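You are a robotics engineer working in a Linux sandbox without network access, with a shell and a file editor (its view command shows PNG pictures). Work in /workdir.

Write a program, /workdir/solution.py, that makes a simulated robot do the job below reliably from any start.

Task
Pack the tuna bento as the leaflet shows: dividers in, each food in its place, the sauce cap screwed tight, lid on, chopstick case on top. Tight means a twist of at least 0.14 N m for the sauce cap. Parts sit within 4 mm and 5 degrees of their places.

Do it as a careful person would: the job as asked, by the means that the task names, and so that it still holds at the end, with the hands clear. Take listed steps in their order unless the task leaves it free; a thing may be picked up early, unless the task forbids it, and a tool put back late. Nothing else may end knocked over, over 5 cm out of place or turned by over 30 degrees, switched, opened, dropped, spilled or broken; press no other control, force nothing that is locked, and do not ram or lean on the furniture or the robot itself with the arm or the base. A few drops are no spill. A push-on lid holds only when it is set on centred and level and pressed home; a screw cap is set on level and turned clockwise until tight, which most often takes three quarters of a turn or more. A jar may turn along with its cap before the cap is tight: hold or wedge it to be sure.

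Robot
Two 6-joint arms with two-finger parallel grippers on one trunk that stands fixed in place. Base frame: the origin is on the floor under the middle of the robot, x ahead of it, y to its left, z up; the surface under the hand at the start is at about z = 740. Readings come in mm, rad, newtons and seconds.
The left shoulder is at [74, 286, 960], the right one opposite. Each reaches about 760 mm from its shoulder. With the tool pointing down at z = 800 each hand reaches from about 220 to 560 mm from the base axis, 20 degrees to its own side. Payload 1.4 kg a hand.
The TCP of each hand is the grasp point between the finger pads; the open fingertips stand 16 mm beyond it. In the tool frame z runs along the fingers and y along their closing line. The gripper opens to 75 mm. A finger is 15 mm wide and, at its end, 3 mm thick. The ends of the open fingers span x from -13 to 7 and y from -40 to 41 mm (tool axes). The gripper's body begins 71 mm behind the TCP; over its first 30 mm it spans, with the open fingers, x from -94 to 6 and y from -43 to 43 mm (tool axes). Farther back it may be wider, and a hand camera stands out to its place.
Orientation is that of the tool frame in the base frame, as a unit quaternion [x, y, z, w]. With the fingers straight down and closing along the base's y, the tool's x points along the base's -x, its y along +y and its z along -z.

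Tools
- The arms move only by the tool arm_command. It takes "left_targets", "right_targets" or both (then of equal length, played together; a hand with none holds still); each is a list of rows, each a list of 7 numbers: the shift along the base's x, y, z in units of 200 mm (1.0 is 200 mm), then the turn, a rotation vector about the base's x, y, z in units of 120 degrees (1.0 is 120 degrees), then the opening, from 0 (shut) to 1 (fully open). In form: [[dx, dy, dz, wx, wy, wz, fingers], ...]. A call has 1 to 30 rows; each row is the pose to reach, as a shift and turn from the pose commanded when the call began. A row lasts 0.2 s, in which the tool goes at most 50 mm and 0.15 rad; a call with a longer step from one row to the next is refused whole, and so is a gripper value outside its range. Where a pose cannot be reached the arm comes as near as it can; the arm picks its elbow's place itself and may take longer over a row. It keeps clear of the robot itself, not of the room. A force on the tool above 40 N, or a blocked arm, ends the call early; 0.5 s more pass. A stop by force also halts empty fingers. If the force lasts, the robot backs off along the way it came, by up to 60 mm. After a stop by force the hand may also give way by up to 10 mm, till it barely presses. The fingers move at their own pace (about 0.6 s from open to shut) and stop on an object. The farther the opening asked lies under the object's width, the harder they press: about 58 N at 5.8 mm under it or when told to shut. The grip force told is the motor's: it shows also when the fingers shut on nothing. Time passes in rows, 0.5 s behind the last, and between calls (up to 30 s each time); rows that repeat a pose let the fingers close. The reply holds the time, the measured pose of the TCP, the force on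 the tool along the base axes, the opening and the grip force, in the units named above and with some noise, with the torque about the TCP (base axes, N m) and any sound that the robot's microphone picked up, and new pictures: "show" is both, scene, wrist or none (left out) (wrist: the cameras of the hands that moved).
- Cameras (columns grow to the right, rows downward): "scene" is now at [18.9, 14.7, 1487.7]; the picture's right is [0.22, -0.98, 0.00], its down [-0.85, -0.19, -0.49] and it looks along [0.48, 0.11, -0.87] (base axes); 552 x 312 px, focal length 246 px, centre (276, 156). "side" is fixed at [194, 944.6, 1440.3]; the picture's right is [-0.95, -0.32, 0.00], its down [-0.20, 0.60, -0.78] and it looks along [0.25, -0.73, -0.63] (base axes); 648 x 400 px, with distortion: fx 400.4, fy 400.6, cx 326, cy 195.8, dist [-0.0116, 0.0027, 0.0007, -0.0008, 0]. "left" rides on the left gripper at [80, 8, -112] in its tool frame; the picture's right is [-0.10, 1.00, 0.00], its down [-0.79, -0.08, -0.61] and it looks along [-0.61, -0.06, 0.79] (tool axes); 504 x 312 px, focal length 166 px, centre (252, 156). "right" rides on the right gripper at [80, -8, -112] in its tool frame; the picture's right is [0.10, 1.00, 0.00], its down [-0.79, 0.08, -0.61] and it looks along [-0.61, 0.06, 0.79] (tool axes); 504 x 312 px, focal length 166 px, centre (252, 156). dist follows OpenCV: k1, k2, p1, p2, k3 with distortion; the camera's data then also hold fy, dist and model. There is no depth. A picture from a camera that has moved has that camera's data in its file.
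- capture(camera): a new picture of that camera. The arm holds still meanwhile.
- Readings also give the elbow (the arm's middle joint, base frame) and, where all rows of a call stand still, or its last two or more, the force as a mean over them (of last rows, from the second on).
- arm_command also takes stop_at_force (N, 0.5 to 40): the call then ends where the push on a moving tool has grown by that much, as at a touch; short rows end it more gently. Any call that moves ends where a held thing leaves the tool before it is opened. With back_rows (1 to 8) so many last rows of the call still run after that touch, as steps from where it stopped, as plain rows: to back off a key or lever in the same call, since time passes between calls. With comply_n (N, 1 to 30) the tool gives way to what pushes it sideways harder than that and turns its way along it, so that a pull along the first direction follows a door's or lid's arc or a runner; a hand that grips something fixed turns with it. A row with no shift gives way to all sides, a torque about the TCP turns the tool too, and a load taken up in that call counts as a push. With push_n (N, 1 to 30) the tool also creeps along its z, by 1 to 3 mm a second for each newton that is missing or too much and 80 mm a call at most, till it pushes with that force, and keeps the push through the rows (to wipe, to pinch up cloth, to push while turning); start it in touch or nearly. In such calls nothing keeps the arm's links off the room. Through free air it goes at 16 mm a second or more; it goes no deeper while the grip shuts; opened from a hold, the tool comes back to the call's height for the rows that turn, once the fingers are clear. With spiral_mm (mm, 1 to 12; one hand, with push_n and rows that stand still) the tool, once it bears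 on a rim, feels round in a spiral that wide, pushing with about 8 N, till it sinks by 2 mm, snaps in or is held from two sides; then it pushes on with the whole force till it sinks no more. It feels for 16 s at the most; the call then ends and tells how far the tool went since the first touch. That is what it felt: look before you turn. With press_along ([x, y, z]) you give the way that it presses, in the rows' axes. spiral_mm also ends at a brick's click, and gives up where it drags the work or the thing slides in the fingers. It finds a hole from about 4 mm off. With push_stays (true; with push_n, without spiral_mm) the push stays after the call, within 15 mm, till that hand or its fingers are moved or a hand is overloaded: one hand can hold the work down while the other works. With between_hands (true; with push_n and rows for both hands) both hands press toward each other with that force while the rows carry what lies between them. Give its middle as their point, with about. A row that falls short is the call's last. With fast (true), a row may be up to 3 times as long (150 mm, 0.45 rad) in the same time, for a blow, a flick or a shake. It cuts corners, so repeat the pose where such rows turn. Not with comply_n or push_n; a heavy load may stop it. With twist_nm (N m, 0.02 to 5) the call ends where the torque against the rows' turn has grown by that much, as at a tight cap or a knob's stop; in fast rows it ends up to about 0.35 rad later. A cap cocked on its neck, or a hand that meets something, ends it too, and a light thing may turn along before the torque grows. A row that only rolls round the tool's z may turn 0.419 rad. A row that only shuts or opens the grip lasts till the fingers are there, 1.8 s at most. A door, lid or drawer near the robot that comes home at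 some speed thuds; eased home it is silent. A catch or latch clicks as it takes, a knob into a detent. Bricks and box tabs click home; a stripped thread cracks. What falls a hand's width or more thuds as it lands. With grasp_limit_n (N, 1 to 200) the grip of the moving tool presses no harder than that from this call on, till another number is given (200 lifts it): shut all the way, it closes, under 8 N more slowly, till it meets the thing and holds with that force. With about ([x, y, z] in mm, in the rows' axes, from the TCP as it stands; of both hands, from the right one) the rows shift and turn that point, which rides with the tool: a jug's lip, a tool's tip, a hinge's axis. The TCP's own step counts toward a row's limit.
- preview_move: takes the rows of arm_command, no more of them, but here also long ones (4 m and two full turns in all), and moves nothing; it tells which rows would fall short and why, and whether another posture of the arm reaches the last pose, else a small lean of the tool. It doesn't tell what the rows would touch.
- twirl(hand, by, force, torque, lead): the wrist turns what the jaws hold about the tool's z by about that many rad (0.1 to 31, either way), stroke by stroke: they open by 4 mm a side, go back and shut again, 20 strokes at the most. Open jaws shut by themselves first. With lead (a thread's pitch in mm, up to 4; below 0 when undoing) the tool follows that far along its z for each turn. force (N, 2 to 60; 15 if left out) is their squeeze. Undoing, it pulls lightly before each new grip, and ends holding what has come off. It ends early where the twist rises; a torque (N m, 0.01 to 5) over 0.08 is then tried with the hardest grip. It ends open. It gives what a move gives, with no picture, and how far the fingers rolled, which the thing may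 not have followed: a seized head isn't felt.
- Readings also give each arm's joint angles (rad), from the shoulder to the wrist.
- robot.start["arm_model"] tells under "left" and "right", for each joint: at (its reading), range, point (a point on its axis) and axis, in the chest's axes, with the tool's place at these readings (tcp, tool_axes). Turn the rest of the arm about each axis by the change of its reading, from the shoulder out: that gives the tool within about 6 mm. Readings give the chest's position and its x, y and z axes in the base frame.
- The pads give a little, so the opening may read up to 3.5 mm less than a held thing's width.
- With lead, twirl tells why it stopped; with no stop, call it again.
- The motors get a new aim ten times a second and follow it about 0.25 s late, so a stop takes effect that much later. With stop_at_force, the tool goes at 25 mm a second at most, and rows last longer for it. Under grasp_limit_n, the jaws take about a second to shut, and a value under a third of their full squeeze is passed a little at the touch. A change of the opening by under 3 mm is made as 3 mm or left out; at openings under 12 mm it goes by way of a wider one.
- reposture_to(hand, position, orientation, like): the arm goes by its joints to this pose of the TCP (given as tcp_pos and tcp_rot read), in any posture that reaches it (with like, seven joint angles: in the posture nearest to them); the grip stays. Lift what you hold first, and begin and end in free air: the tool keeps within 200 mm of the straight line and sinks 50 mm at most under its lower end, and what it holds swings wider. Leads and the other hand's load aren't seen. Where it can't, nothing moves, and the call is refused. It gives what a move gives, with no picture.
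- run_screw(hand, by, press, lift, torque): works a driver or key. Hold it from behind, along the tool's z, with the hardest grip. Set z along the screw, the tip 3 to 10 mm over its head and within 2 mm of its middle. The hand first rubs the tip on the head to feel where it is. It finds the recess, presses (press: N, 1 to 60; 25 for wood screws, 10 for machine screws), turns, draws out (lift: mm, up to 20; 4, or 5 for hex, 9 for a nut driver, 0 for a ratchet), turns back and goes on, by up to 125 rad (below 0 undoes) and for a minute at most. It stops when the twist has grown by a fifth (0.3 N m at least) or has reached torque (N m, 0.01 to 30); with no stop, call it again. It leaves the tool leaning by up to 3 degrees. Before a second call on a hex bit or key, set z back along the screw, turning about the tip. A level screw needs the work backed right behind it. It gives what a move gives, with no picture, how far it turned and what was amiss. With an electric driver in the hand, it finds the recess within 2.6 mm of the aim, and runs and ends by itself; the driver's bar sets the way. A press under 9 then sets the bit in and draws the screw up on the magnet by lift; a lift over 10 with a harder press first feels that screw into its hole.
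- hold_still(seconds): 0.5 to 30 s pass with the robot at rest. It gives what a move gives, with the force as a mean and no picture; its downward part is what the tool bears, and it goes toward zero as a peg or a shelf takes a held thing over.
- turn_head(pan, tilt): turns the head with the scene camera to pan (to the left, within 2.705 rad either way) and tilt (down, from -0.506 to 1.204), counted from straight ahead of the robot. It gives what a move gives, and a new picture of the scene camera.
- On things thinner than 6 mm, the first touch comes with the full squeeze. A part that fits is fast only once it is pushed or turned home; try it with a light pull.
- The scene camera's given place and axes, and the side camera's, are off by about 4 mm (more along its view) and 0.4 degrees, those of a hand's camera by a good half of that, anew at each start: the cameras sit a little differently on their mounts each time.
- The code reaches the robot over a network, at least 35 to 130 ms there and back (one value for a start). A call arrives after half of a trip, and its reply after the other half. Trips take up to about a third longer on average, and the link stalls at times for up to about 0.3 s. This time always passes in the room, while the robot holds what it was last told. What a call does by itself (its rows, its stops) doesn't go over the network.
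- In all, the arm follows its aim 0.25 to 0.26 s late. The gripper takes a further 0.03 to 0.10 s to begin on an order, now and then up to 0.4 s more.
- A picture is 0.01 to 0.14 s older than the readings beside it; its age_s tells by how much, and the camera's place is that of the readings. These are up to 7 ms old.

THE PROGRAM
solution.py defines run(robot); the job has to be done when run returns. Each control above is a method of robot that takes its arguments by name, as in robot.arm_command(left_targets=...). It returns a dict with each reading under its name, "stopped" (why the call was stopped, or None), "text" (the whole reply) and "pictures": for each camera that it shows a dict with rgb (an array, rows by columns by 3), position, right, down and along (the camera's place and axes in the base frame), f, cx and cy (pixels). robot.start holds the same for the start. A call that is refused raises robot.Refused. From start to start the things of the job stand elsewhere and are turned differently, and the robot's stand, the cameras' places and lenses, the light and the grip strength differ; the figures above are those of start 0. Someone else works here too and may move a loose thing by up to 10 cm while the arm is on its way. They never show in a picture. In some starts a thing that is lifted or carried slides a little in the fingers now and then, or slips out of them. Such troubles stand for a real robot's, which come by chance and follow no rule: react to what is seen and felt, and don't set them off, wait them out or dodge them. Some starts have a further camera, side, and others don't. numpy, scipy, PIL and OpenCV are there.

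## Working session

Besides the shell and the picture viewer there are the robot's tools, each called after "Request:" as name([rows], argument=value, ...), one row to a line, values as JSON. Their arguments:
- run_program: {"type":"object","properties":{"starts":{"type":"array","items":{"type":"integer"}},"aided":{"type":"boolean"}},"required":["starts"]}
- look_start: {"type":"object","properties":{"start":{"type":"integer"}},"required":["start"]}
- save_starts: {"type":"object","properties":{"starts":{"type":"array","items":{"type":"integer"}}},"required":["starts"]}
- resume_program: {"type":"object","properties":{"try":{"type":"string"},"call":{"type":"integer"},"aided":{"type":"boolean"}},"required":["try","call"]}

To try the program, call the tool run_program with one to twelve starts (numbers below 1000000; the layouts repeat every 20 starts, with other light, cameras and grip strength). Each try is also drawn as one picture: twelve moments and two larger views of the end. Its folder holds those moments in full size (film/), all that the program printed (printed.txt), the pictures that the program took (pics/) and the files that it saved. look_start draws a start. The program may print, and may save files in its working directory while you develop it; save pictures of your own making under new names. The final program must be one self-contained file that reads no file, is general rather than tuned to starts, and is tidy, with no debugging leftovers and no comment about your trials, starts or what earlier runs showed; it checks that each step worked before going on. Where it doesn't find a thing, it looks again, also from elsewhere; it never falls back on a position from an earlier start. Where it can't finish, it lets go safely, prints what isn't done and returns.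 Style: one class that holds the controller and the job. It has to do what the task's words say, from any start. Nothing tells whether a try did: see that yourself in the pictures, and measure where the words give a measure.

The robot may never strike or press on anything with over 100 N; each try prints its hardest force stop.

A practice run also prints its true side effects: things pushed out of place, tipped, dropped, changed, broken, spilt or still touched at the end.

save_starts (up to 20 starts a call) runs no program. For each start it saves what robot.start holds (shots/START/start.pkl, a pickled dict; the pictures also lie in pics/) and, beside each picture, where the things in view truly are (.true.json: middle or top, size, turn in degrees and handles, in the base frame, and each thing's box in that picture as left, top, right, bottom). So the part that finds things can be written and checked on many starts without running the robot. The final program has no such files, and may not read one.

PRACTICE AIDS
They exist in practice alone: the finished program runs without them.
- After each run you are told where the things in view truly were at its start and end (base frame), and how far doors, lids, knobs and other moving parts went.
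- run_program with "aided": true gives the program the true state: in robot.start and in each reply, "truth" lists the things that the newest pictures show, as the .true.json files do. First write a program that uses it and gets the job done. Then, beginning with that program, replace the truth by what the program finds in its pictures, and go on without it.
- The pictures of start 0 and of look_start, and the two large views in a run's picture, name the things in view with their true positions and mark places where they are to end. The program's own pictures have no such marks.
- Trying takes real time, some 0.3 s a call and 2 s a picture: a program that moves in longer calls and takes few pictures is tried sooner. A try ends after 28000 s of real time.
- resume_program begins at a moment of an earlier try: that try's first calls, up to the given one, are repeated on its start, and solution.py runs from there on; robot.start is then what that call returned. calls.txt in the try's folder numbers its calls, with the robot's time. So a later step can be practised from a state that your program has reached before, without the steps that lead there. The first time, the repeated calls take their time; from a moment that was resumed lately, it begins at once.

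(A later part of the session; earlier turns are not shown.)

Request:
run_program(starts=[701,702,703,704,705,706,707,709,710,713,715,717])

```text
start 701: the program ran to its end; ended at 2321 s after 1449 calls; force stops 0; side effects: none; picture: runs/066_start701/film.png
truly, at the start (base frame, mm): bento box middle [482.0, 255.0, 777.0], turned 80.0 degrees; long divider middle [343.0, 170.0, 767.0], turned -90.0 degrees; bento lid middle [364.0, 567.0, 761.0], turned -178.0 degrees; short divider middle [305.0, 170.0, 767.0], turned -90.0 degrees; short divider middle [267.0, 170.0, 767.0], turned -90.0 degrees; rice ball middle [608.0, -26.0, 754.0], turned 62.0 degrees; omelette slice middle [510.0, -155.0, 761.0], turned -90.0 degrees; cucumber roll middle [329.0, -116.0, 762.0], turned -41.0 degrees; rice ball middle [589.0, -168.0, 754.0], turned 172.0 degrees; omelette slice middle [396.0, -182.0, 761.0], turned -70.0 degrees; cucumber roll middle [460.0, -284.0, 757.0], turned 36.0 degrees; seared tuna slice middle [306.0, -287.0, 753.0], turned 54.0 degrees; seared tuna slice middle [430.0, -115.0, 758.0], turned -90.0 degrees; seared tuna slice middle [456.0, -175.0, 758.0], turned -3.0 degrees; bean cup middle [322.0, -199.0, 763.0], turned -81.0 degrees; ginger cup middle [280.0, -23.0, 763.0], turned -59.0 degrees
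truly, at the end (base frame, mm): bento box middle [457.0, 306.0, 777.0], turned 90.0 degrees; long divider middle [457.0, 307.0, 777.0], turned -90.0 degrees; bento lid middle [457.0, 307.0, 810.0], turned -90.0 degrees; short divider middle [457.0, 347.0, 777.0], turned 0.0 degrees; short divider middle [457.0, 267.0, 777.0], turned 0.0 degrees; rice ball middle [415.0, 209.0, 774.0], turned 90.0 degrees; omelette slice middle [414.0, 403.0, 771.0], turned -90.0 degrees; cucumber roll middle [499.0, 207.0, 772.0], turned 44.0 degrees; rice ball middle [415.0, 243.0, 774.0], turned 92.0 degrees; omelette slice middle [414.0, 370.0, 771.0], turned 90.0 degrees; cucumber roll middle [500.0, 242.0, 772.0], turned 27.0 degrees; seared tuna slice middle [414.0, 330.0, 768.0], turned 89.0 degrees; seared tuna slice middle [413.0, 285.0, 768.0], turned -93.0 degrees; seared tuna slice middle [413.0, 308.0, 768.0], turned 88.0 degrees; bean cup middle [500.0, 289.0, 773.0], turned -78.0 degrees; ginger cup middle [501.0, 325.0, 773.0], turned 168.0 degrees
placing the omelette: the fingers do not get round the omelette
placing the rice ball: the rice ball slipped out of the fingers
placing the rice ball: the rice ball slipped out of the fingers
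The bento is packed.

start 702: the program ran to its end; ended at 2054 s after 1218 calls; force stops 0; side effects: none; picture: runs/066_start702/film.png
truly, at the start (base frame, mm): bento box middle [511.0, 63.0, 775.0], turned 166.0 degrees; long divider middle [343.0, 20.0, 767.0], turned -90.0 degrees; bento lid middle [440.0, 440.0, 761.0], turned 128.0 degrees; short divider middle [305.0, 20.0, 767.0], turned -90.0 degrees; short divider middle [267.0, 20.0, 767.0], turned -90.0 degrees; rice ball middle [586.0, -246.0, 754.0], turned -179.0 degrees; omelette slice middle [506.0, -267.0, 761.0], turned -69.0 degrees; cucumber roll middle [288.0, -438.0, 756.0], turned 46.0 degrees; rice ball middle [502.0, -103.0, 764.0], turned -106.0 degrees; omelette slice middle [540.0, -323.0, 761.0], turned -22.0 degrees; cucumber roll middle [419.0, -438.0, 756.0], turned -163.0 degrees; seared tuna slice middle [252.0, -195.0, 758.0], turned 42.0 degrees; seared tuna slice middle [388.0, -266.0, 758.0], turned 99.0 degrees; seared tuna slice middle [415.0, -386.0, 758.0], turned 88.0 degrees; bean cup middle [275.0, -375.0, 763.0], turned -39.0 degrees; ginger cup middle [352.0, -336.0, 763.0], turned -116.0 degrees
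truly, at the end (base frame, mm): bento box middle [458.0, 305.0, 777.0], turned -90.0 degrees; long divider middle [458.0, 305.0, 777.0], turned 90.0 degrees; bento lid middle [458.0, 304.0, 810.0], turned -90.0 degrees; short divider middle [458.0, 265.0, 777.0], turned 0.0 degrees; short divider middle [458.0, 345.0, 777.0], turned 0.0 degrees; rice ball middle [500.0, 366.0, 774.0], turned 90.0 degrees; omelette slice middle [501.0, 241.0, 771.0], turned 90.0 degrees; cucumber roll middle [414.0, 402.0, 772.0], turned 166.0 degrees; rice ball middle [501.0, 402.0, 774.0], turned 90.0 degrees; omelette slice middle [499.0, 207.0, 771.0], turned 90.0 degrees; cucumber roll middle [416.0, 365.0, 772.0], turned -139.0 degrees; seared tuna slice middle [499.0, 328.0, 768.0], turned -91.0 degrees; seared tuna slice middle [500.0, 279.0, 768.0], turned -91.0 degrees; seared tuna slice middle [500.0, 305.0, 768.0], turned -90.0 degrees; bean cup middle [416.0, 323.0, 773.0], turned -70.0 degrees; ginger cup middle [415.0, 286.0, 773.0], turned -103.0 degrees
The bento is packed.

start 703: the program ran to its end; ended at 2338 s after 1419 calls; force stops 0; side effects: none; picture: runs/066_start703/film.png
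truly, at the start (base frame, mm): bento box middle [562.0, 217.0, 777.0], turned -90.0 degrees; long divider middle [435.0, 218.0, 767.0], turned -90.0 degrees; bento lid middle [524.0, 598.0, 761.0], turned 168.0 degrees; short divider middle [397.0, 218.0, 767.0], turned -90.0 degrees; short divider middle [359.0, 218.0, 767.0], turned -90.0 degrees; rice ball middle [689.0, -12.0, 755.0], turned -10.0 degrees; omelette slice middle [615.0, -102.0, 761.0], turned -64.0 degrees; cucumber roll middle [338.0, -105.0, 762.0], turned -167.0 degrees; rice ball middle [636.0, -213.0, 764.0], turned 129.0 degrees; omelette slice middle [560.0, -200.0, 761.0], turned 59.0 degrees; cucumber roll middle [447.0, -34.0, 762.0], turned 105.0 degrees; seared tuna slice middle [399.0, -112.0, 758.0], turned -176.0 degrees; seared tuna slice middle [519.0, -68.0, 758.0], turned -90.0 degrees; seared tuna slice middle [504.0, -127.0, 758.0], turned 145.0 degrees; bean cup middle [360.0, 77.0, 763.0], turned -26.0 degrees; ginger cup middle [390.0, -193.0, 763.0], turned 129.0 degrees
truly, at the end (base frame, mm): bento box middle [495.0, 498.0, 777.0], turned -62.0 degrees; long divider middle [495.0, 498.0, 777.0], turned -62.0 degrees; bento lid middle [494.0, 498.0, 810.0], turned 118.0 degrees; short divider middle [476.0, 534.0, 777.0], turned 28.0 degrees; short divider middle [514.0, 462.0, 777.0], turned 28.0 degrees; rice ball middle [488.0, 606.0, 774.0], turned 119.0 degrees; omelette slice middle [564.0, 463.0, 771.0], turned -62.0 degrees; cucumber roll middle [412.0, 563.0, 772.0], turned -107.0 degrees; rice ball middle [505.0, 574.0, 774.0], turned -62.0 degrees; omelette slice middle [579.0, 432.0, 771.0], turned -62.0 degrees; cucumber roll middle [429.0, 532.0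, 772.0], turned 147.0 degrees; seared tuna slice middle [522.0, 539.0, 768.0], turned -62.0 degrees; seared tuna slice middle [544.0, 497.0, 768.0], turned 118.0 degrees; seared tuna slice middle [532.0, 518.0, 768.0], turned 118.0 degrees; bean cup middle [450.0, 493.0, 773.0], turned -83.0 degrees; ginger cup middle [465.0, 463.0, 773.0], turned 129.0 degrees
The bento is packed.

start 704: the program ran to its end; ended at 1849 s after 1102 calls; force stops 0; side effects: none; picture: runs/066_start704/film.png
truly, at the start (base frame, mm): bento box middle [470.0, 20.0, 777.0], turned -90.0 degrees; long divider middle [343.0, 20.0, 767.0], turned -90.0 degrees; bento lid middle [344.0, 408.0, 761.0], turned 9.0 degrees; short divider middle [305.0, 20.0, 767.0], turned -90.0 degrees; short divider middle [267.0, 20.0, 767.0], turned -90.0 degrees; rice ball middle [601.0, -179.0, 754.0], turned 128.0 degrees; omelette slice middle [410.0, -382.0, 761.0], turned -42.0 degrees; cucumber roll middle [224.0, -105.0, 757.0], turned -155.0 degrees; rice ball middle [589.0, -266.0, 760.0], turned 82.0 degrees; omelette slice middle [541.0, -374.0, 761.0], turned 114.0 degrees; cucumber roll middle [271.0, -264.0, 762.0], turned 25.0 degrees; seared tuna slice middle [292.0, -363.0, 758.0], turned 40.0 degrees; seared tuna slice middle [430.0, -265.0, 758.0], turned -90.0 degrees; seared tuna slice middle [514.0, -289.0, 758.0], turned 47.0 degrees; bean cup middle [258.0, -167.0, 763.0], turned 153.0 degrees; ginger cup middle [340.0, -152.0, 763.0], turned 27.0 degrees
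truly, at the end (base frame, mm): bento box middle [460.0, 277.0, 777.0], turned -90.0 degrees; long divider middle [460.0, 277.0, 777.0], turned -90.0 degrees; bento lid middle [461.0, 276.0, 810.0], turned -90.0 degrees; short divider middle [461.0, 317.0, 777.0], turned 0.0 degrees; short divider middle [460.0, 236.0, 777.0], turned -1.0 degrees; rice ball middle [503.0, 373.0, 774.0], turned 90.0 degrees; omelette slice middle [502.0, 213.0, 771.0], turned -90.0 degrees; cucumber roll middle [418.0, 374.0, 772.0], turned 0.0 degrees; rice ball middle [502.0, 339.0, 774.0], turned -90.0 degrees; omelette slice middle [503.0, 180.0, 771.0], turned 90.0 degrees; cucumber roll middle [417.0, 338.0, 772.0], turned -51.0 degrees; seared tuna slice middle [503.0, 300.0, 768.0], turned 89.0 degrees; seared tuna slice middle [501.0, 253.0, 768.0], turned 90.0 degrees; seared tuna slice middle [503.0, 276.0, 768.0], turned 90.0 degrees; bean cup middle [418.0, 296.0, 773.0], turned 167.0 degrees; ginger cup middle [417.0, 258.0, 773.0], turned 40.0 degrees
The bento is packed.

start 705: the program ran to its end; ended at 2390 s after 1416 calls; force stops 0; side effects: none; picture: runs/066_start705/film.png
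truly, at the start (base frame, mm): bento box middle [636.0, 55.0, 775.0], turned -81.0 degrees; long divider middle [443.0, 70.0, 767.0], turned -90.0 degrees; bento lid middle [483.0, 439.0, 761.0], turned 9.0 degrees; short divider middle [405.0, 70.0, 767.0], turned -90.0 degrees; short divider middle [367.0, 70.0, 767.0], turned -90.0 degrees; rice ball middle [610.0, -161.0, 764.0], turned 117.0 degrees; omelette slice middle [637.0, -243.0, 761.0], turned -17.0 degrees; cucumber roll middle [367.0, -297.0, 762.0], turned 114.0 degrees; rice ball middle [687.0, -306.0, 760.0], turned 68.0 degrees; omelette slice middle [610.0, -315.0, 761.0], turned -90.0 degrees; cucumber roll middle [645.0, -381.0, 758.0], turned 115.0 degrees; seared tuna slice middle [373.0, -55.0, 758.0], turned -73.0 degrees; seared tuna slice middle [530.0, -215.0, 758.0], turned -90.0 degrees; seared tuna slice middle [531.0, -306.0, 758.0], turned -148.0 degrees; bean cup middle [487.0, -108.0, 763.0], turned -155.0 degrees; ginger cup middle [437.0, -385.0, 758.0], turned 140.0 degrees
truly, at the end (base frame, mm): bento box middle [494.0, 357.0, 777.0], turned -90.0 degrees; long divider middle [495.0, 357.0, 777.0], turned -90.0 degrees; bento lid middle [493.0, 358.0, 810.0], turned 90.0 degrees; short divider middle [495.0, 397.0, 777.0], turned 0.0 degrees; short divider middle [494.0, 317.0, 777.0], turned 0.0 degrees; rice ball middle [537.0, 455.0, 774.0], turned 90.0 degrees; omelette slice middle [535.0, 292.0, 771.0], turned -90.0 degrees; cucumber roll middle [454.0, 454.0, 772.0], turned 148.0 degrees; rice ball middle [535.0, 418.0, 774.0], turned -90.0 degrees; omelette slice middle [536.0, 258.0, 771.0], turned 90.0 degrees; cucumber roll middle [452.0, 421.0, 772.0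], turned 20.0 degrees; seared tuna slice middle [538.0, 379.0, 768.0], turned -90.0 degrees; seared tuna slice middle [537.0, 333.0, 768.0], turned 90.0 degrees; seared tuna slice middle [536.0, 355.0, 768.0], turned -90.0 degrees; bean cup middle [450.0, 375.0, 773.0], turned 114.0 degrees; ginger cup middle [451.0, 340.0, 773.0], turned -122.0 degrees
The bento is packed.

start 706: the program ran to its end; ended at 2272 s after 1306 calls; force stops 1, the hardest at 40 N; side effects: none; picture: runs/066_start706/film.png
truly, at the start (base frame, mm): bento box middle [565.0, 139.0, 777.0], turned -91.0 degrees; long divider middle [438.0, 140.0, 767.0], turned -91.0 degrees; bento lid middle [603.0, 519.0, 761.0], turned 32.0 degrees; short divider middle [400.0, 140.0, 767.0], turned -91.0 degrees; short divider middle [362.0, 141.0, 767.0], turned -91.0 degrees; rice ball middle [677.0, -285.0, 760.0], turned -68.0 degrees; omelette slice middle [497.0, -279.0, 761.0], turned -54.0 degrees; cucumber roll middle [488.0, -115.0, 762.0], turned -118.0 degrees; rice ball middle [694.0, 53.0, 754.0], turned 68.0 degrees; omelette slice middle [603.0, -273.0, 761.0], turned 148.0 degrees; cucumber roll middle [309.0, -259.0, 755.0], turned 85.0 degrees; seared tuna slice middle [501.0, -53.0, 758.0], turned -125.0 degrees; seared tuna slice middle [614.0, -195.0, 758.0], turned 66.0 degrees; seared tuna slice middle [546.0, -171.0, 758.0], turned -4.0 degrees; bean cup middle [358.0, -192.0, 763.0], turned -67.0 degrees; ginger cup middle [400.0, -262.0, 763.0], turned -169.0 degrees
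truly, at the end (base frame, mm): bento box middle [464.0, 422.0, 777.0], turned -75.0 degrees; long divider middle [464.0, 422.0, 777.0], turned -75.0 degrees; bento lid middle [463.0, 423.0, 810.0], turned 105.0 degrees; short divider middle [455.0, 461.0, 777.0], turned 14.0 degrees; short divider middle [475.0, 382.0, 777.0], turned 15.0 degrees; rice ball middle [488.0, 493.0, 774.0], turned 104.0 degrees; omelette slice middle [520.0, 372.0, 771.0], turned -75.0 degrees; cucumber roll middle [407.0, 471.0, 772.0], turned -121.0 degrees; rice ball middle [479.0, 527.0, 774.0], turned -75.0 degrees; omelette slice middle [531.0, 340.0, 771.0], turned -75.0 degrees; cucumber roll middle [396.0, 506.0, 772.0], turned 135.0 degrees; seared tuna slice middle [500.0, 456.0, 768.0], turned 105.0 degrees; seared tuna slice middle [505.0, 431.0, 768.0], turned -75.0 degrees; seared tuna slice middle [512.0, 409.0, 768.0], turned -75.0 degrees; bean cup middle [418.0, 430.0, 773.0], turned -130.0 degrees; ginger cup middle [426.0, 394.0, 773.0], turned 155.0 degrees
placing the long divider: the long divider slipped out of the fingers
placing the tuna: the fingers do not get round the tuna
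placing the rice ball: the left hand was stopped on its way
placing the rice ball: the rice ball slipped out of the fingers
placing the lid: the left hand was stopped on its way
placing the lid: the lid is not where it was
The bento is packed.

start 707: the program ran to its end; ended at 4287 s after 2121 calls; force stops 0; side effects: bento egg0 on the floor; picture: runs/066_start707/film.png
truly, at the start (base frame, mm): bento box middle [541.0, 205.0, 777.0], turned 71.0 degrees; long divider middle [386.0, 221.0, 767.0], turned -89.0 degrees; bento lid middle [442.0, 655.0, 761.0], turned -97.0 degrees; short divider middle [348.0, 221.0, 767.0], turned -89.0 degrees; short divider middle [310.0, 220.0, 767.0], turned -89.0 degrees; rice ball middle [538.0, -6.0, 764.0], turned 19.0 degrees; omelette slice middle [490.0, -179.0, 761.0], turned -167.0 degrees; cucumber roll middle [328.0, -101.0, 762.0], turned 112.0 degrees; rice ball middle [644.0, 12.0, 755.0], turned -162.0 degrees; omelette slice middle [440.0, -184.0, 761.0], turned 24.0 degrees; cucumber roll middle [294.0, -26.0, 762.0], turned 102.0 degrees; seared tuna slice middle [401.0, -62.0, 758.0], turned -88.0 degrees; seared tuna slice middle [469.0, -58.0, 758.0], turned -69.0 degrees; seared tuna slice middle [478.0, -122.0, 758.0], turned -89.0 degrees; bean cup middle [596.0, -231.0, 758.0], turned -122.0 degrees; ginger cup middle [373.0, -214.0, 763.0], turned 157.0 degrees
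truly, at the end (base frame, mm): bento box middle [500.0, 268.0, 777.0], turned 91.0 degrees; long divider middle [501.0, 267.0, 777.0], turned -89.0 degrees; bento lid middle [442.0, 655.0, 761.0], turned -97.0 degrees; short divider middle [500.0, 308.0, 777.0], turned 1.0 degrees; short divider middle [502.0, 227.0, 777.0], turned 1.0 degrees; rice ball middle [538.0, -6.0, 764.0], turned 19.0 degrees; omelette slice middle [-193.0, 342.0, 13.0], turned 89.0 degrees; cucumber roll middle [328.0, -101.0, 762.0], turned 112.0 degrees; rice ball middle [644.0, 12.0, 755.0], turned -162.0 degrees; omelette slice middle [454.0, 331.0, 771.0], turned 91.0 degrees; cucumber roll middle [294.0, -26.0, 762.0], turned 102.0 degrees; seared tuna slice middle [459.0, 242.0, 768.0], turned -88.0 degrees; seared tuna slice middle [456.0, 291.0, 768.0], turned 91.0 degrees; seared tuna slice middle [457.0, 265.0, 768.0], turned -88.0 degrees; bean cup middle [596.0, -231.0, 758.0], turned -122.0 degrees; ginger cup middle [373.0, -214.0, 763.0], turned 157.0 degrees
placing the tuna: the left hand was stopped on its way
placing the tuna: the left hand was stopped on its way
placing the tuna: the left hand was stopped on its way
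placing the tuna: the left hand was stopped on its way
placing the tuna: the left hand was stopped on its way
placing the tuna: the left hand was stopped on its way
placing the tuna: the left hand was stopped on its way
placing the tuna: the left hand was stopped on its way
placing the omelette: the fingers do not get round the omelette
placing the omelette: the fingers do not get round the omelette
placing the omelette: the fingers did not close on the omelette as they should
placing the omelette: the fingers did not close on the omelette as they should
placing the omelette: the fingers did not close on the omelette as they should
placing the omelette: the omelette is not to be found
placing the omelette: the omelette is not where it was
placing the omelette: the omelette is not to be found
placing the omelette: the omelette is not to be found
placing the omelette: the fingers did not close on the omelette as they should
placing the omelette: the omelette is not to be found
placing the omelette: the omelette is not to be found
placing the omelette: the omelette is not to be found
placing the omelette: the omelette is not to be found
placing the omelette: the omelette is not to be found
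placing the omelette: the omelette is not to be found
placing the omelette: the omelette is not to be found
placing the omelette: the omelette is not to be found
placing the omelette: the omelette is not to be found
placing the omelette: the omelette is not to be found
placing the omelette: the omelette is not to be found
placing the omelette: the omelette is not to be found
placing the omelette: the omelette is not to be found
placing the omelette: the omelette is not to be found
placing the omelette: the omelette is not to be found
placing the omelette: the omelette is not to be found
Giving up: placing the omelette did not succeed. Not done: filling the back row; filling the front row; screwing the cap tight; checking the filling; pressing the lid on; laying the chopstick case on top.

start 709: the program ran to its end; ended at 2100 s after 1286 calls; force stops 0; side effects: none; picture: runs/066_start709/film.png
truly, at the start (base frame, mm): bento box middle [594.0, 48.0, 777.0], turned 93.0 degrees; long divider middle [443.0, 20.0, 767.0], turned -90.0 degrees; bento lid middle [535.0, 408.0, 761.0], turned 70.0 degrees; short divider middle [405.0, 20.0, 767.0], turned -90.0 degrees; short divider middle [367.0, 20.0, 767.0], turned -90.0 degrees; rice ball middle [703.0, -304.0, 754.0], turned 133.0 degrees; omelette slice middle [610.0, -305.0, 761.0], turned -90.0 degrees; cucumber roll middle [367.0, -351.0, 762.0], turned -24.0 degrees; rice ball middle [558.0, -446.0, 755.0], turned -78.0 degrees; omelette slice middle [610.0, -365.0, 761.0], turned -90.0 degrees; cucumber roll middle [363.0, -148.0, 762.0], turned -31.0 degrees; seared tuna slice middle [439.0, -235.0, 758.0], turned 55.0 degrees; seared tuna slice middle [595.0, -262.0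, 758.0], turned -70.0 degrees; seared tuna slice middle [531.0, -348.0, 758.0], turned -28.0 degrees; bean cup middle [657.0, -435.0, 758.0], turned 76.0 degrees; ginger cup middle [364.0, -214.0, 763.0], turned 103.0 degrees
truly, at the end (base frame, mm): bento box middle [483.0, 299.0, 777.0], turned 90.0 degrees; long divider middle [483.0, 299.0, 777.0], turned -90.0 degrees; bento lid middle [482.0, 300.0, 810.0], turned 90.0 degrees; short divider middle [483.0, 340.0, 777.0], turned 1.0 degrees; short divider middle [483.0, 258.0, 777.0], turned 0.0 degrees; rice ball middle [441.0, 236.0, 774.0], turned -90.0 degrees; omelette slice middle [440.0, 363.0, 771.0], turned 90.0 degrees; cucumber roll middle [527.0, 237.0, 772.0], turned -159.0 degrees; rice ball middle [441.0, 199.0, 774.0], turned 90.0 degrees; omelette slice middle [437.0, 399.0, 771.0], turned -90.0 degrees; cucumber roll middle [527.0, 202.0, 772.0], turned -2.0 degrees; seared tuna slice middle [440.0, 274.0, 768.0], turned -90.0 degrees; seared tuna slice middle [438.0, 323.0, 768.0], turned 90.0 degrees; seared tuna slice middle [439.0, 298.0, 768.0], turned -89.0 degrees; bean cup middle [525.0, 280.0, 773.0], turned -164.0 degrees; ginger cup middle [526.0, 318.0, 773.0], turned -17.0 degrees
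The bento is packed.

start 710: the program ran to its end; ended at 2243 s after 1282 calls; force stops 0; side effects: none; picture: runs/066_start710/film.png
truly, at the start (base frame, mm): bento box middle [625.0, 52.0, 777.0], turned -91.0 degrees; long divider middle [498.0, 53.0, 767.0], turned -91.0 degrees; bento lid middle [534.0, 442.0, 761.0], turned 82.0 degrees; short divider middle [460.0, 53.0, 767.0], turned -91.0 degrees; short divider middle [422.0, 54.0, 767.0], turned -91.0 degrees; rice ball middle [643.0, -121.0, 764.0], turned 156.0 degrees; omelette slice middle [560.0, -352.0, 761.0], turned 30.0 degrees; cucumber roll middle [383.0, -68.0, 758.0], turned -99.0 degrees; rice ball middle [738.0, -346.0, 754.0], turned 3.0 degrees; omelette slice middle [625.0, -345.0, 761.0], turned 129.0 degrees; cucumber roll middle [480.0, -173.0, 762.0], turned -135.0 degrees; seared tuna slice middle [579.0, -129.0, 758.0], turned -114.0 degrees; seared tuna slice middle [553.0, -285.0, 758.0], turned 39.0 degrees; seared tuna slice middle [653.0, -281.0, 758.0], turned 8.0 degrees; bean cup middle [443.0, -258.0, 763.0], turned -95.0 degrees; ginger cup middle [392.0, -255.0, 763.0], turned 175.0 degrees
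truly, at the end (base frame, mm): bento box middle [503.0, 349.0, 777.0], turned -90.0 degrees; long divider middle [503.0, 349.0, 777.0], turned 90.0 degrees; bento lid middle [502.0, 350.0, 810.0], turned 90.0 degrees; short divider middle [504.0, 390.0, 777.0], turned -1.0 degrees; short divider middle [503.0, 309.0, 777.0], turned -1.0 degrees; rice ball middle [547.0, 450.0, 774.0], turned 90.0 degrees; omelette slice middle [545.0, 284.0, 771.0], turned 89.0 degrees; cucumber roll middle [461.0, 448.0, 772.0], turned -178.0 degrees; rice ball middle [545.0, 411.0, 774.0], turned -90.0 degrees; omelette slice middle [544.0, 251.0, 771.0], turned -91.0 degrees; cucumber roll middle [459.0, 413.0, 772.0], turned -180.0 degrees; seared tuna slice middle [546.0, 372.0, 768.0], turned -91.0 degrees; seared tuna slice middle [547.0, 324.0, 768.0], turned 89.0 degrees; seared tuna slice middle [546.0, 347.0, 768.0], turned -91.0 degrees; bean cup middle [461.0, 368.0, 773.0], turned -96.0 degrees; ginger cup middle [458.0, 331.0, 773.0], turned -171.0 degrees
The bento is packed.

start 713: the program ran to its end; ended at 2168 s after 1241 calls; force stops 0; side effects: none; picture: runs/066_start713/film.png
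truly, at the start (base frame, mm): bento box middle [506.0, 69.0, 775.0], turned -13.0 degrees; long divider middle [343.0, 20.0, 767.0], turned -90.0 degrees; bento lid middle [418.0, 441.0, 761.0], turned -178.0 degrees; short divider middle [305.0, 20.0, 767.0], turned -90.0 degrees; short divider middle [267.0, 20.0, 767.0], turned -90.0 degrees; rice ball middle [596.0, -368.0, 755.0], turned 5.0 degrees; omelette slice middle [486.0, -332.0, 761.0], turned 89.0 degrees; cucumber roll middle [440.0, -143.0, 762.0], turned -164.0 degrees; rice ball middle [602.0, -179.0, 754.0], turned -78.0 degrees; omelette slice middle [517.0, -395.0, 761.0], turned -95.0 degrees; cucumber roll middle [357.0, -343.0, 762.0], turned 163.0 degrees; seared tuna slice middle [369.0, -142.0, 758.0], turned 101.0 degrees; seared tuna slice middle [430.0, -265.0, 758.0], turned -90.0 degrees; seared tuna slice middle [430.0, -325.0, 758.0], turned -90.0 degrees; bean cup middle [287.0, -280.0, 763.0], turned 65.0 degrees; ginger cup middle [427.0, -433.0, 758.0], turned 48.0 degrees
truly, at the end (base frame, mm): bento box middle [458.0, 278.0, 777.0], turned 90.0 degrees; long divider middle [459.0, 278.0, 777.0], turned 90.0 degrees; bento lid middle [458.0, 279.0, 810.0], turned -90.0 degrees; short divider middle [459.0, 238.0, 777.0], turned 0.0 degrees; short divider middle [459.0, 318.0, 777.0], turned 0.0 degrees; rice ball middle [416.0, 216.0, 774.0], turned 90.0 degrees; omelette slice middle [416.0, 342.0, 771.0], turned 91.0 degrees; cucumber roll middle [502.0, 179.0, 772.0], turned 152.0 degrees; rice ball middle [416.0, 181.0, 774.0], turned 90.0 degrees; omelette slice middle [415.0, 377.0, 771.0], turned -90.0 degrees; cucumber roll middle [502.0, 216.0, 772.0],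 turned 15.0 degrees; seared tuna slice middle [414.0, 254.0, 768.0], turned 90.0 degrees; seared tuna slice middle [415.0, 303.0, 768.0], turned -89.0 degrees; seared tuna slice middle [415.0, 280.0, 768.0], turned -89.0 degrees; bean cup middle [501.0, 261.0, 773.0], turned -160.0 degrees; ginger cup middle [502.0, 296.0, 773.0], turned 136.0 degrees
placing the roll: the roll slipped out of the fingers
The bento is packed.

start 715: the program ran to its end; ended at 1969 s after 1173 calls; force stops 0; side effects: none; picture: runs/066_start715/film.png
truly, at the start (base frame, mm): bento box middle [570.0, 170.0, 777.0], turned -90.0 degrees; long divider middle [443.0, 170.0, 767.0], turned -90.0 degrees; bento lid middle [532.0, 579.0, 761.0], turned -32.0 degrees; short divider middle [405.0, 170.0, 767.0], turned -90.0 degrees; short divider middle [367.0, 170.0, 767.0], turned -90.0 degrees; rice ball middle [710.0, 12.0, 754.0], turned -135.0 degrees; omelette slice middle [593.0, -149.0, 761.0], turned -170.0 degrees; cucumber roll middle [649.0, -283.0, 757.0], turned -47.0 degrees; rice ball middle [648.0, -96.0, 764.0], turned -79.0 degrees; omelette slice middle [646.0, -177.0, 761.0], turned -81.0 degrees; cucumber roll middle [370.0, -213.0, 762.0], turned -108.0 degrees; seared tuna slice middle [452.0, -145.0, 758.0], turned 156.0 degrees; seared tuna slice middle [530.0, -115.0, 758.0], turned -90.0 degrees; seared tuna slice middle [555.0, -233.0, 758.0], turned -143.0 degrees; bean cup middle [368.0, -38.0, 763.0], turned -59.0 degrees; ginger cup middle [495.0, -288.0, 757.0], turned 17.0 degrees
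truly, at the end (base frame, mm): bento box middle [487.0, 449.0, 777.0], turned -61.0 degrees; long divider middle [487.0, 450.0, 777.0], turned -61.0 degrees; bento lid middle [486.0, 450.0, 810.0], turned -61.0 degrees; short divider middle [467.0, 486.0, 777.0], turned 29.0 degrees; short divider middle [507.0, 415.0, 777.0], turned 29.0 degrees; rice ball middle [477.0, 554.0, 774.0], turned -61.0 degrees; omelette slice middle [556.0, 416.0, 771.0], turned 119.0 degrees; cucumber roll middle [420.0, 482.0, 772.0], turned -108.0 degrees; rice ball middle [494.0, 525.0, 774.0], turned 120.0 degrees; omelette slice middle [574.0, 385.0, 771.0], turned 120.0 degrees; cucumber roll middle [401.0, 512.0, 772.0], turned 87.0 degrees; seared tuna slice middle [513.0, 490.0, 768.0], turned 120.0 degrees; seared tuna slice middle [536.0, 449.0, 768.0], turned -61.0 degrees; seared tuna slice middle [523.0, 469.0, 768.0], turned 119.0 degrees; bean cup middle [440.0, 445.0, 773.0], turned -29.0 degrees; ginger cup middle [457.0, 413.0, 773.0], turned 148.0 degrees
placing the rice ball: the rice ball slipped out of the fingers
The bento is packed.

start 717: the program ran to its end; ended at 2012 s after 1119 calls; force stops 0; side effects: none; picture: runs/066_start717/film.png
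truly, at the start (base frame, mm): bento box middle [566.0, 81.0, 777.0], turned -90.0 degrees; long divider middle [439.0, 81.0, 767.0], turned -90.0 degrees; bento lid middle [506.0, 452.0, 761.0], turned 178.0 degrees; short divider middle [401.0, 81.0, 767.0], turned -90.0 degrees; short divider middle [363.0, 81.0, 767.0], turned -90.0 degrees; rice ball middle [689.0, -221.0, 759.0], turned -92.0 degrees; omelette slice middle [551.0, -248.0, 761.0], turned -99.0 degrees; cucumber roll middle [337.0, -143.0, 762.0], turned 6.0 degrees; rice ball middle [700.0, -76.0, 754.0], turned 15.0 degrees; omelette slice middle [628.0, -291.0, 761.0], turned 112.0 degrees; cucumber roll middle [369.0, -334.0, 762.0], turned 0.0 degrees; seared tuna slice middle [342.0, -36.0, 758.0], turned 52.0 degrees; seared tuna slice middle [621.0, -227.0, 758.0], turned -69.0 degrees; seared tuna slice middle [532.0, -301.0, 758.0], turned 39.0 degrees; bean cup middle [470.0, -160.0, 763.0], turned 10.0 degrees; ginger cup middle [540.0, -358.0, 763.0], turned 2.0 degrees
truly, at the end (base frame, mm): bento box middle [465.0, 375.0, 777.0], turned -75.0 degrees; long divider middle [465.0, 375.0, 777.0], turned -75.0 degrees; bento lid middle [466.0, 374.0, 810.0], turned -75.0 degrees; short divider middle [455.0, 414.0, 777.0], turned 15.0 degrees; short divider middle [475.0, 336.0, 777.0], turned 15.0 degrees; rice ball middle [490.0, 447.0, 774.0], turned 105.0 degrees; omelette slice middle [523.0, 324.0, 771.0], turned -75.0 degrees; cucumber roll middle [399.0, 458.0, 772.0], turned 96.0 degrees; rice ball middle [480.0, 479.0, 774.0], turned 105.0 degrees; omelette slice middle [531.0, 291.0, 771.0], turned -75.0 degrees; cucumber roll middle [405.0, 423.0, 772.0], turned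 34.0 degrees; seared tuna slice middle [501.0, 408.0, 768.0], turned 105.0 degrees; seared tuna slice middle [507.0, 385.0, 768.0], turned -75.0 degrees; seared tuna slice middle [512.0, 362.0, 768.0], turned 105.0 degrees; bean cup middle [419.0, 381.0, 773.0], turned 10.0 degrees; ginger cup middle [428.0, 346.0, 773.0], turned -44.0 degrees
placing the tuna: the tuna is not where it was
The bento is packed.
```

```bash
cd /workdir; cat tmp/chk.py; cat tmp/last.py; ls runs | tail -15; cmp solution.py final_ctx20.py && echo same; wc solution.py
```

```text
"""chk.py FILE : offsets from the end reports (start, then x y yaw of box, long, lid, short, short, rice, omelette, roll, rice, omelette, roll, tuna x3, bean, ginger)"""
import sys,numpy as np
K='box long lid short short rice egg roll rice egg roll tuna tuna tuna bean ginger'.split()
P=dict(long=[(0,0)],lid=[(0,0)],short=[(-40,0),(40,0)],rice=[(-99,43),(-63,43)],egg=[(64,43),(98,43)],roll=[(-99,-43),(-63,-43)],tuna=[(-24.5,43),(0,43),(24.5,43)],bean=[(-18.75,-43)],ginger=[(18.75,-43)])
for l in open(sys.argv[1]):
    n,*v=l.split(); v=np.array(v,float).reshape(16,3); a=np.radians(v[0,2]); R=np.array([[np.cos(a),np.sin(a)],[-np.sin(a),np.cos(a)]]); out=[]
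    for k,t in zip(K[1:],v[1:]):
        p=R@(t[:2]-v[0,:2]); d=min((p-q for q in P[k]),key=np.linalg.norm); yaw=(t[2]-v[0,2]+45)%90-45 if k not in('roll','bean','ginger') else 0
        out.append((np.linalg.norm(d),abs(yaw),k,d.round(1)))
    o=sorted(out,key=lambda o:-o[0]); print(n,'worst',*['%s %.1f %s'%(x[2],x[0],x[3]) for x in o[:2]],'| yaw %.0f'%max(x[1] for x in out))
"""last.py RUN : the last left-hand picture of each try"""
import sys,glob,cv2,numpy as np
ims=[]
for d in sorted(glob.glob(f'/workdir/runs/{sys.argv[1]}_*')):
    f=max(glob.glob(d+'/pics/*_left.png'),key=lambda f:int(f.split('/')[-1].split('_')[0]))
    im=cv2.resize(cv2.imread(f)[:230,110:410],None,fx=1.33,fy=1.33,interpolation=cv2.INTER_CUBIC); cv2.putText(im,d.split('start')[-1],(3,16),0,.6,(0,255,255),2); ims.append(im)
while len(ims)%4: ims.append(ims[0]*0)
cv2.imwrite('/workdir/tmp/a.png',np.vstack([np.hstack(ims[j:j+4]) for j in range(0,len(ims),4)]))
065_start666
065_start668
065_start671
066_start701
066_start702
066_start703
066_start704
066_start705
066_start706
066_start707
066_start709
066_start710
066_start713
066_start715
066_start717
same
  2770  19174 156445 solution.py
```

```bash
cd /workdir; cat > tmp/r066.txt <<'EOF'
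701 457 306 90 457 307 -90 457 307 -90 457 347 0 457 267 0 415 209 90 414 403 -90 499 207 44 415 243 92 414 370 90 500 242 27 414 330 89 413 285 -93 413 308 88 500 289 -78 501 325 168
702 458 305 -90 458 305 90 458 304 -90 458 265 0 458 345 0 500 366 90 501 241 90 414 402 166 501 402 90 499 207 90 416 365 -139 499 328 -91 500 279 -91 500 305 -90 416 323 -70 415 286 -103
703 495 498 -62 495 498 -62 494 498 118 476 534 28 514 462 28 488 606 119 564 463 -62 412 563 -107 505 574 -62 579 432 -62 429 532 147 522 539 -62 544 497 118 532 518 118 450 493 -83 465 463 129
704 460 277 -90 460 277 -90 461 276 -90 461 317 0 460 236 -1 503 373 90 502 213 -90 418 374 0 502 339 -90 503 180 90 417 338 -51 503 300 89 501 253 90 503 276 90 418 296 167 417 258 40
705 494 357 -90 495 357 -90 493 358 90 495 397 0 494 317 0 537 455 90 535 292 -90 454 454 148 535 418 -90 536 258 90 452 421 20 538 379 -90 537 333 90 536 355 -90 450 375 114 451 340 -122
706 464 422 -75 464 422 -75 463 423 105 455 461 14 475 382 15 488 493 104 520 372 -75 407 471 -121 479 527 -75 531 340 -75 396 506 135 500 456 105 505 431 -75 512 409 -75 418 430 -130 426 394 155
709 483 299 90 483 299 -90 482 300 90 483 340 1 483 258 0 441 236 -90 440 363 90 527 237 -159 441 199 90 437 399 -90 527 202 -2 440 274 -90 438 323 90 439 298 -89 525 280 -164 526 318 -17
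710 503 349 -90 503 349 90 502 350 90 504 390 -1 503 309 -1 547 450 90 545 284 89 461 448 -178 545 411 -90 544 251 -91 459 413 -180 546 372 -91 547 324 89 546 347 -91 461 368 -96 458 331 -171
713 458 278 90 459 278 90 458 279 -90 459 238 0 459 318 0 416 216 90 416 342 91 502 179 152 416 181 90 415 377 -90 502 216 15 414 254 90 415 303 -89 415 280 -89 501 261 -160 502 296 136
715 487 449 -61 487 450 -61 486 450 -61 467 486 29 507 415 29 477 554 -61 556 416 119 420 482 -108 494 525 120 574 385 120 401 512 87 513 490 120 536 449 -61 523 469 119 440 445 -29 457 413 148
717 465 375 -75 465 375 -75 466 374 -75 455 414 15 475 336 15 490 447 105 523 324 -75 399 458 96 480 479 105 531 291 -75 405 423 34 501 408 105 507 385 -75 512 362 105 419 381 10 428 346 -44
EOF
python tmp/chk.py tmp/r066.txt; python tmp/last.py 066
```

```text
701 worst tuna 3.6 [3.5 1. ] rice 2.2 [ 2. -1.] | yaw 3
702 worst roll 3.2 [3. 1.] tuna 2.5 [ 1.5 -2. ] | yaw 1
703 worst roll 2.7 [2.6 0.2] bean 2.2 [2.  0.9] | yaw 1
704 worst rice 3.0 [3. 0.] roll 2.2 [2. 1.] | yaw 1
705 worst roll 3.6 [2. 3.] rice 2.8 [ 2. -2.] | yaw 0
706 worst egg 2.2 [-1.2 -1.8] tuna 2.2 [ 1.9 -1.1] | yaw 1
709 worst egg 3.6 [2. 3.] roll 2.2 [ 2. -1.] | yaw 1
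710 worst rice 2.2 [-2.  1.] ginger 2.1 [-0.8 -2. ] | yaw 1
713 worst rice 2.2 [ 2. -1.] tuna 2.0 [2. 0.] | yaw 1
715 worst roll 2.8 [ 2.2 -1.7] rice 2.5 [ 2.3 -0.8] | yaw 1
717 worst rice 2.9 [ 2.4 -1.6] roll 2.8 [ 1.1 -2.5] | yaw 0
```

View /workdir/tmp/a.png

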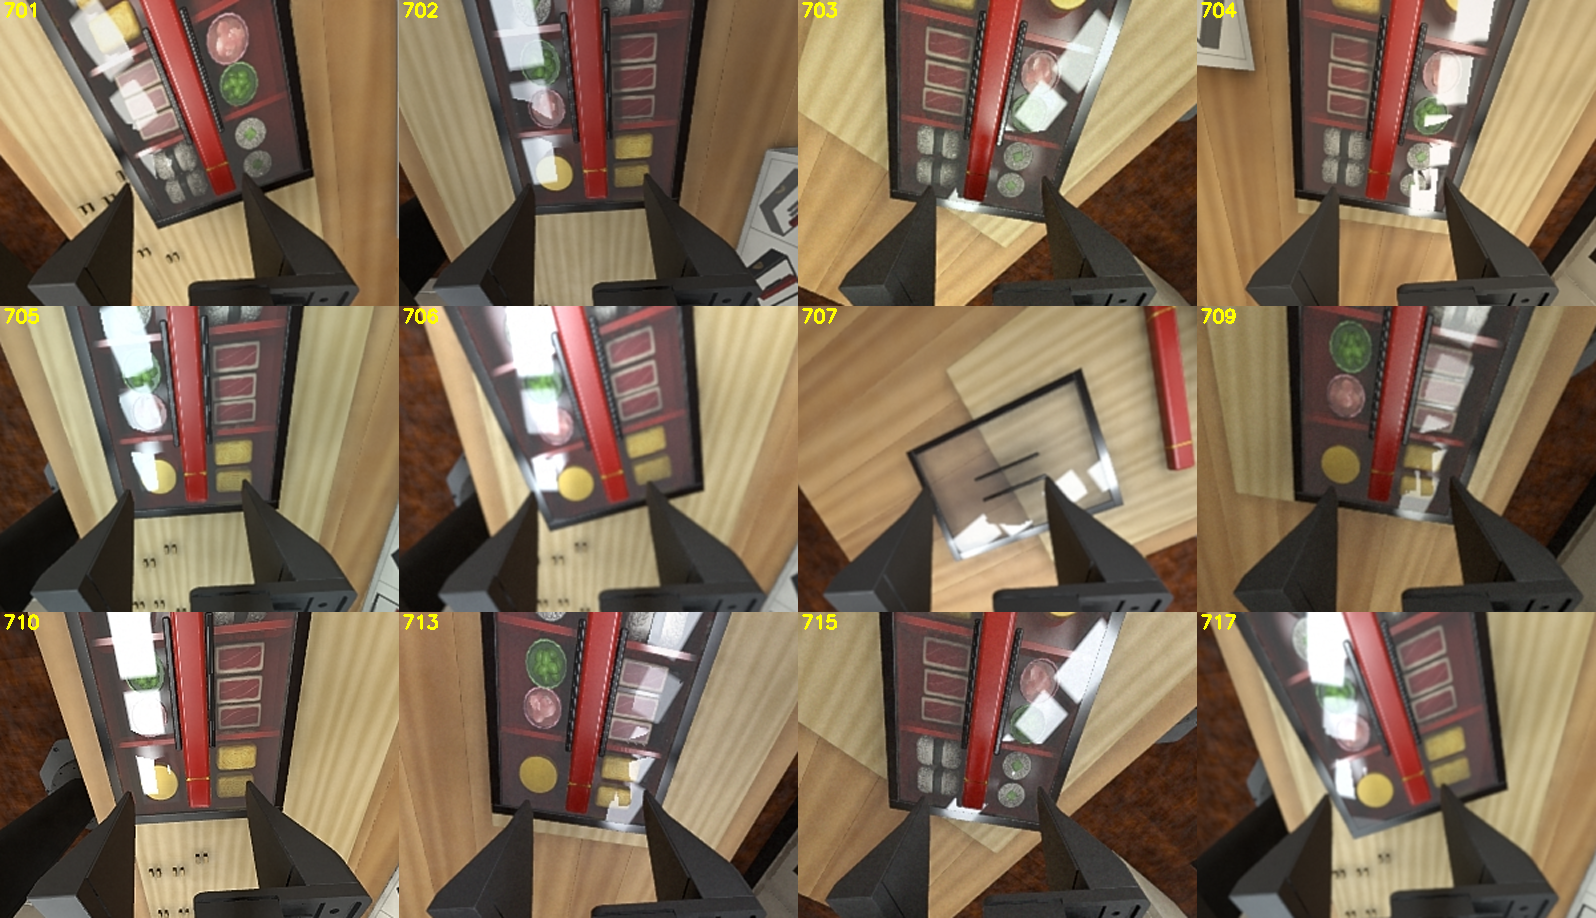

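```bash
cd /workdir; ls runs/066_start707; cat runs/066_start707/printed.txt | head -60; wc -l runs/066_start707/calls.txt; ls runs/066_start707/pics | wc -l
```

```text
calls.txt
film
film.png
pics
printed.txt
solution.py
placing the tuna: the left hand was stopped on its way
placing the tuna: the left hand was stopped on its way
placing the tuna: the left hand was stopped on its way
placing the tuna: the left hand was stopped on its way
placing the tuna: the left hand was stopped on its way
placing the tuna: the left hand was stopped on its way
placing the tuna: the left hand was stopped on its way
placing the tuna: the left hand was stopped on its way
placing the omelette: the fingers do not get round the omelette
placing the omelette: the fingers do not get round the omelette
placing the omelette: the fingers did not close on the omelette as they should
placing the omelette: the fingers did not close on the omelette as they should
placing the omelette: the fingers did not close on the omelette as they should
placing the omelette: the omelette is not to be found
placing the omelette: the omelette is not where it was
placing the omelette: the omelette is not to be found
placing the omelette: the omelette is not to be found
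placing the omelette: the fingers did not close on the omelette as they should
placing the omelette: the omelette is not to be found
placing the omelette: the omelette is not to be found
placing the omelette: the omelette is not to be found
placing the omelette: the omelette is not to be found
placing the omelette: the omelette is not to be found
placing the omelette: the omelette is not to be found
placing the omelette: the omelette is not to be found
placing the omelette: the omelette is not to be found
placing the omelette: the omelette is not to be found
placing the omelette: the omelette is not to be found
placing the omelette: the omelette is not to be found
placing the omelette: the omelette is not to be found
placing the omelette: the omelette is not to be found
placing the omelette: the omelette is not to be found
placing the omelette: the omelette is not to be found
placing the omelette: the omelette is not to be found
Giving up: placing the omelette did not succeed. Not done: filling the back row; filling the front row; screwing the cap tight; checking the filling; pressing the lid on; laying the chopstick case on top.
2121 runs/066_start707/calls.txt
1540
```

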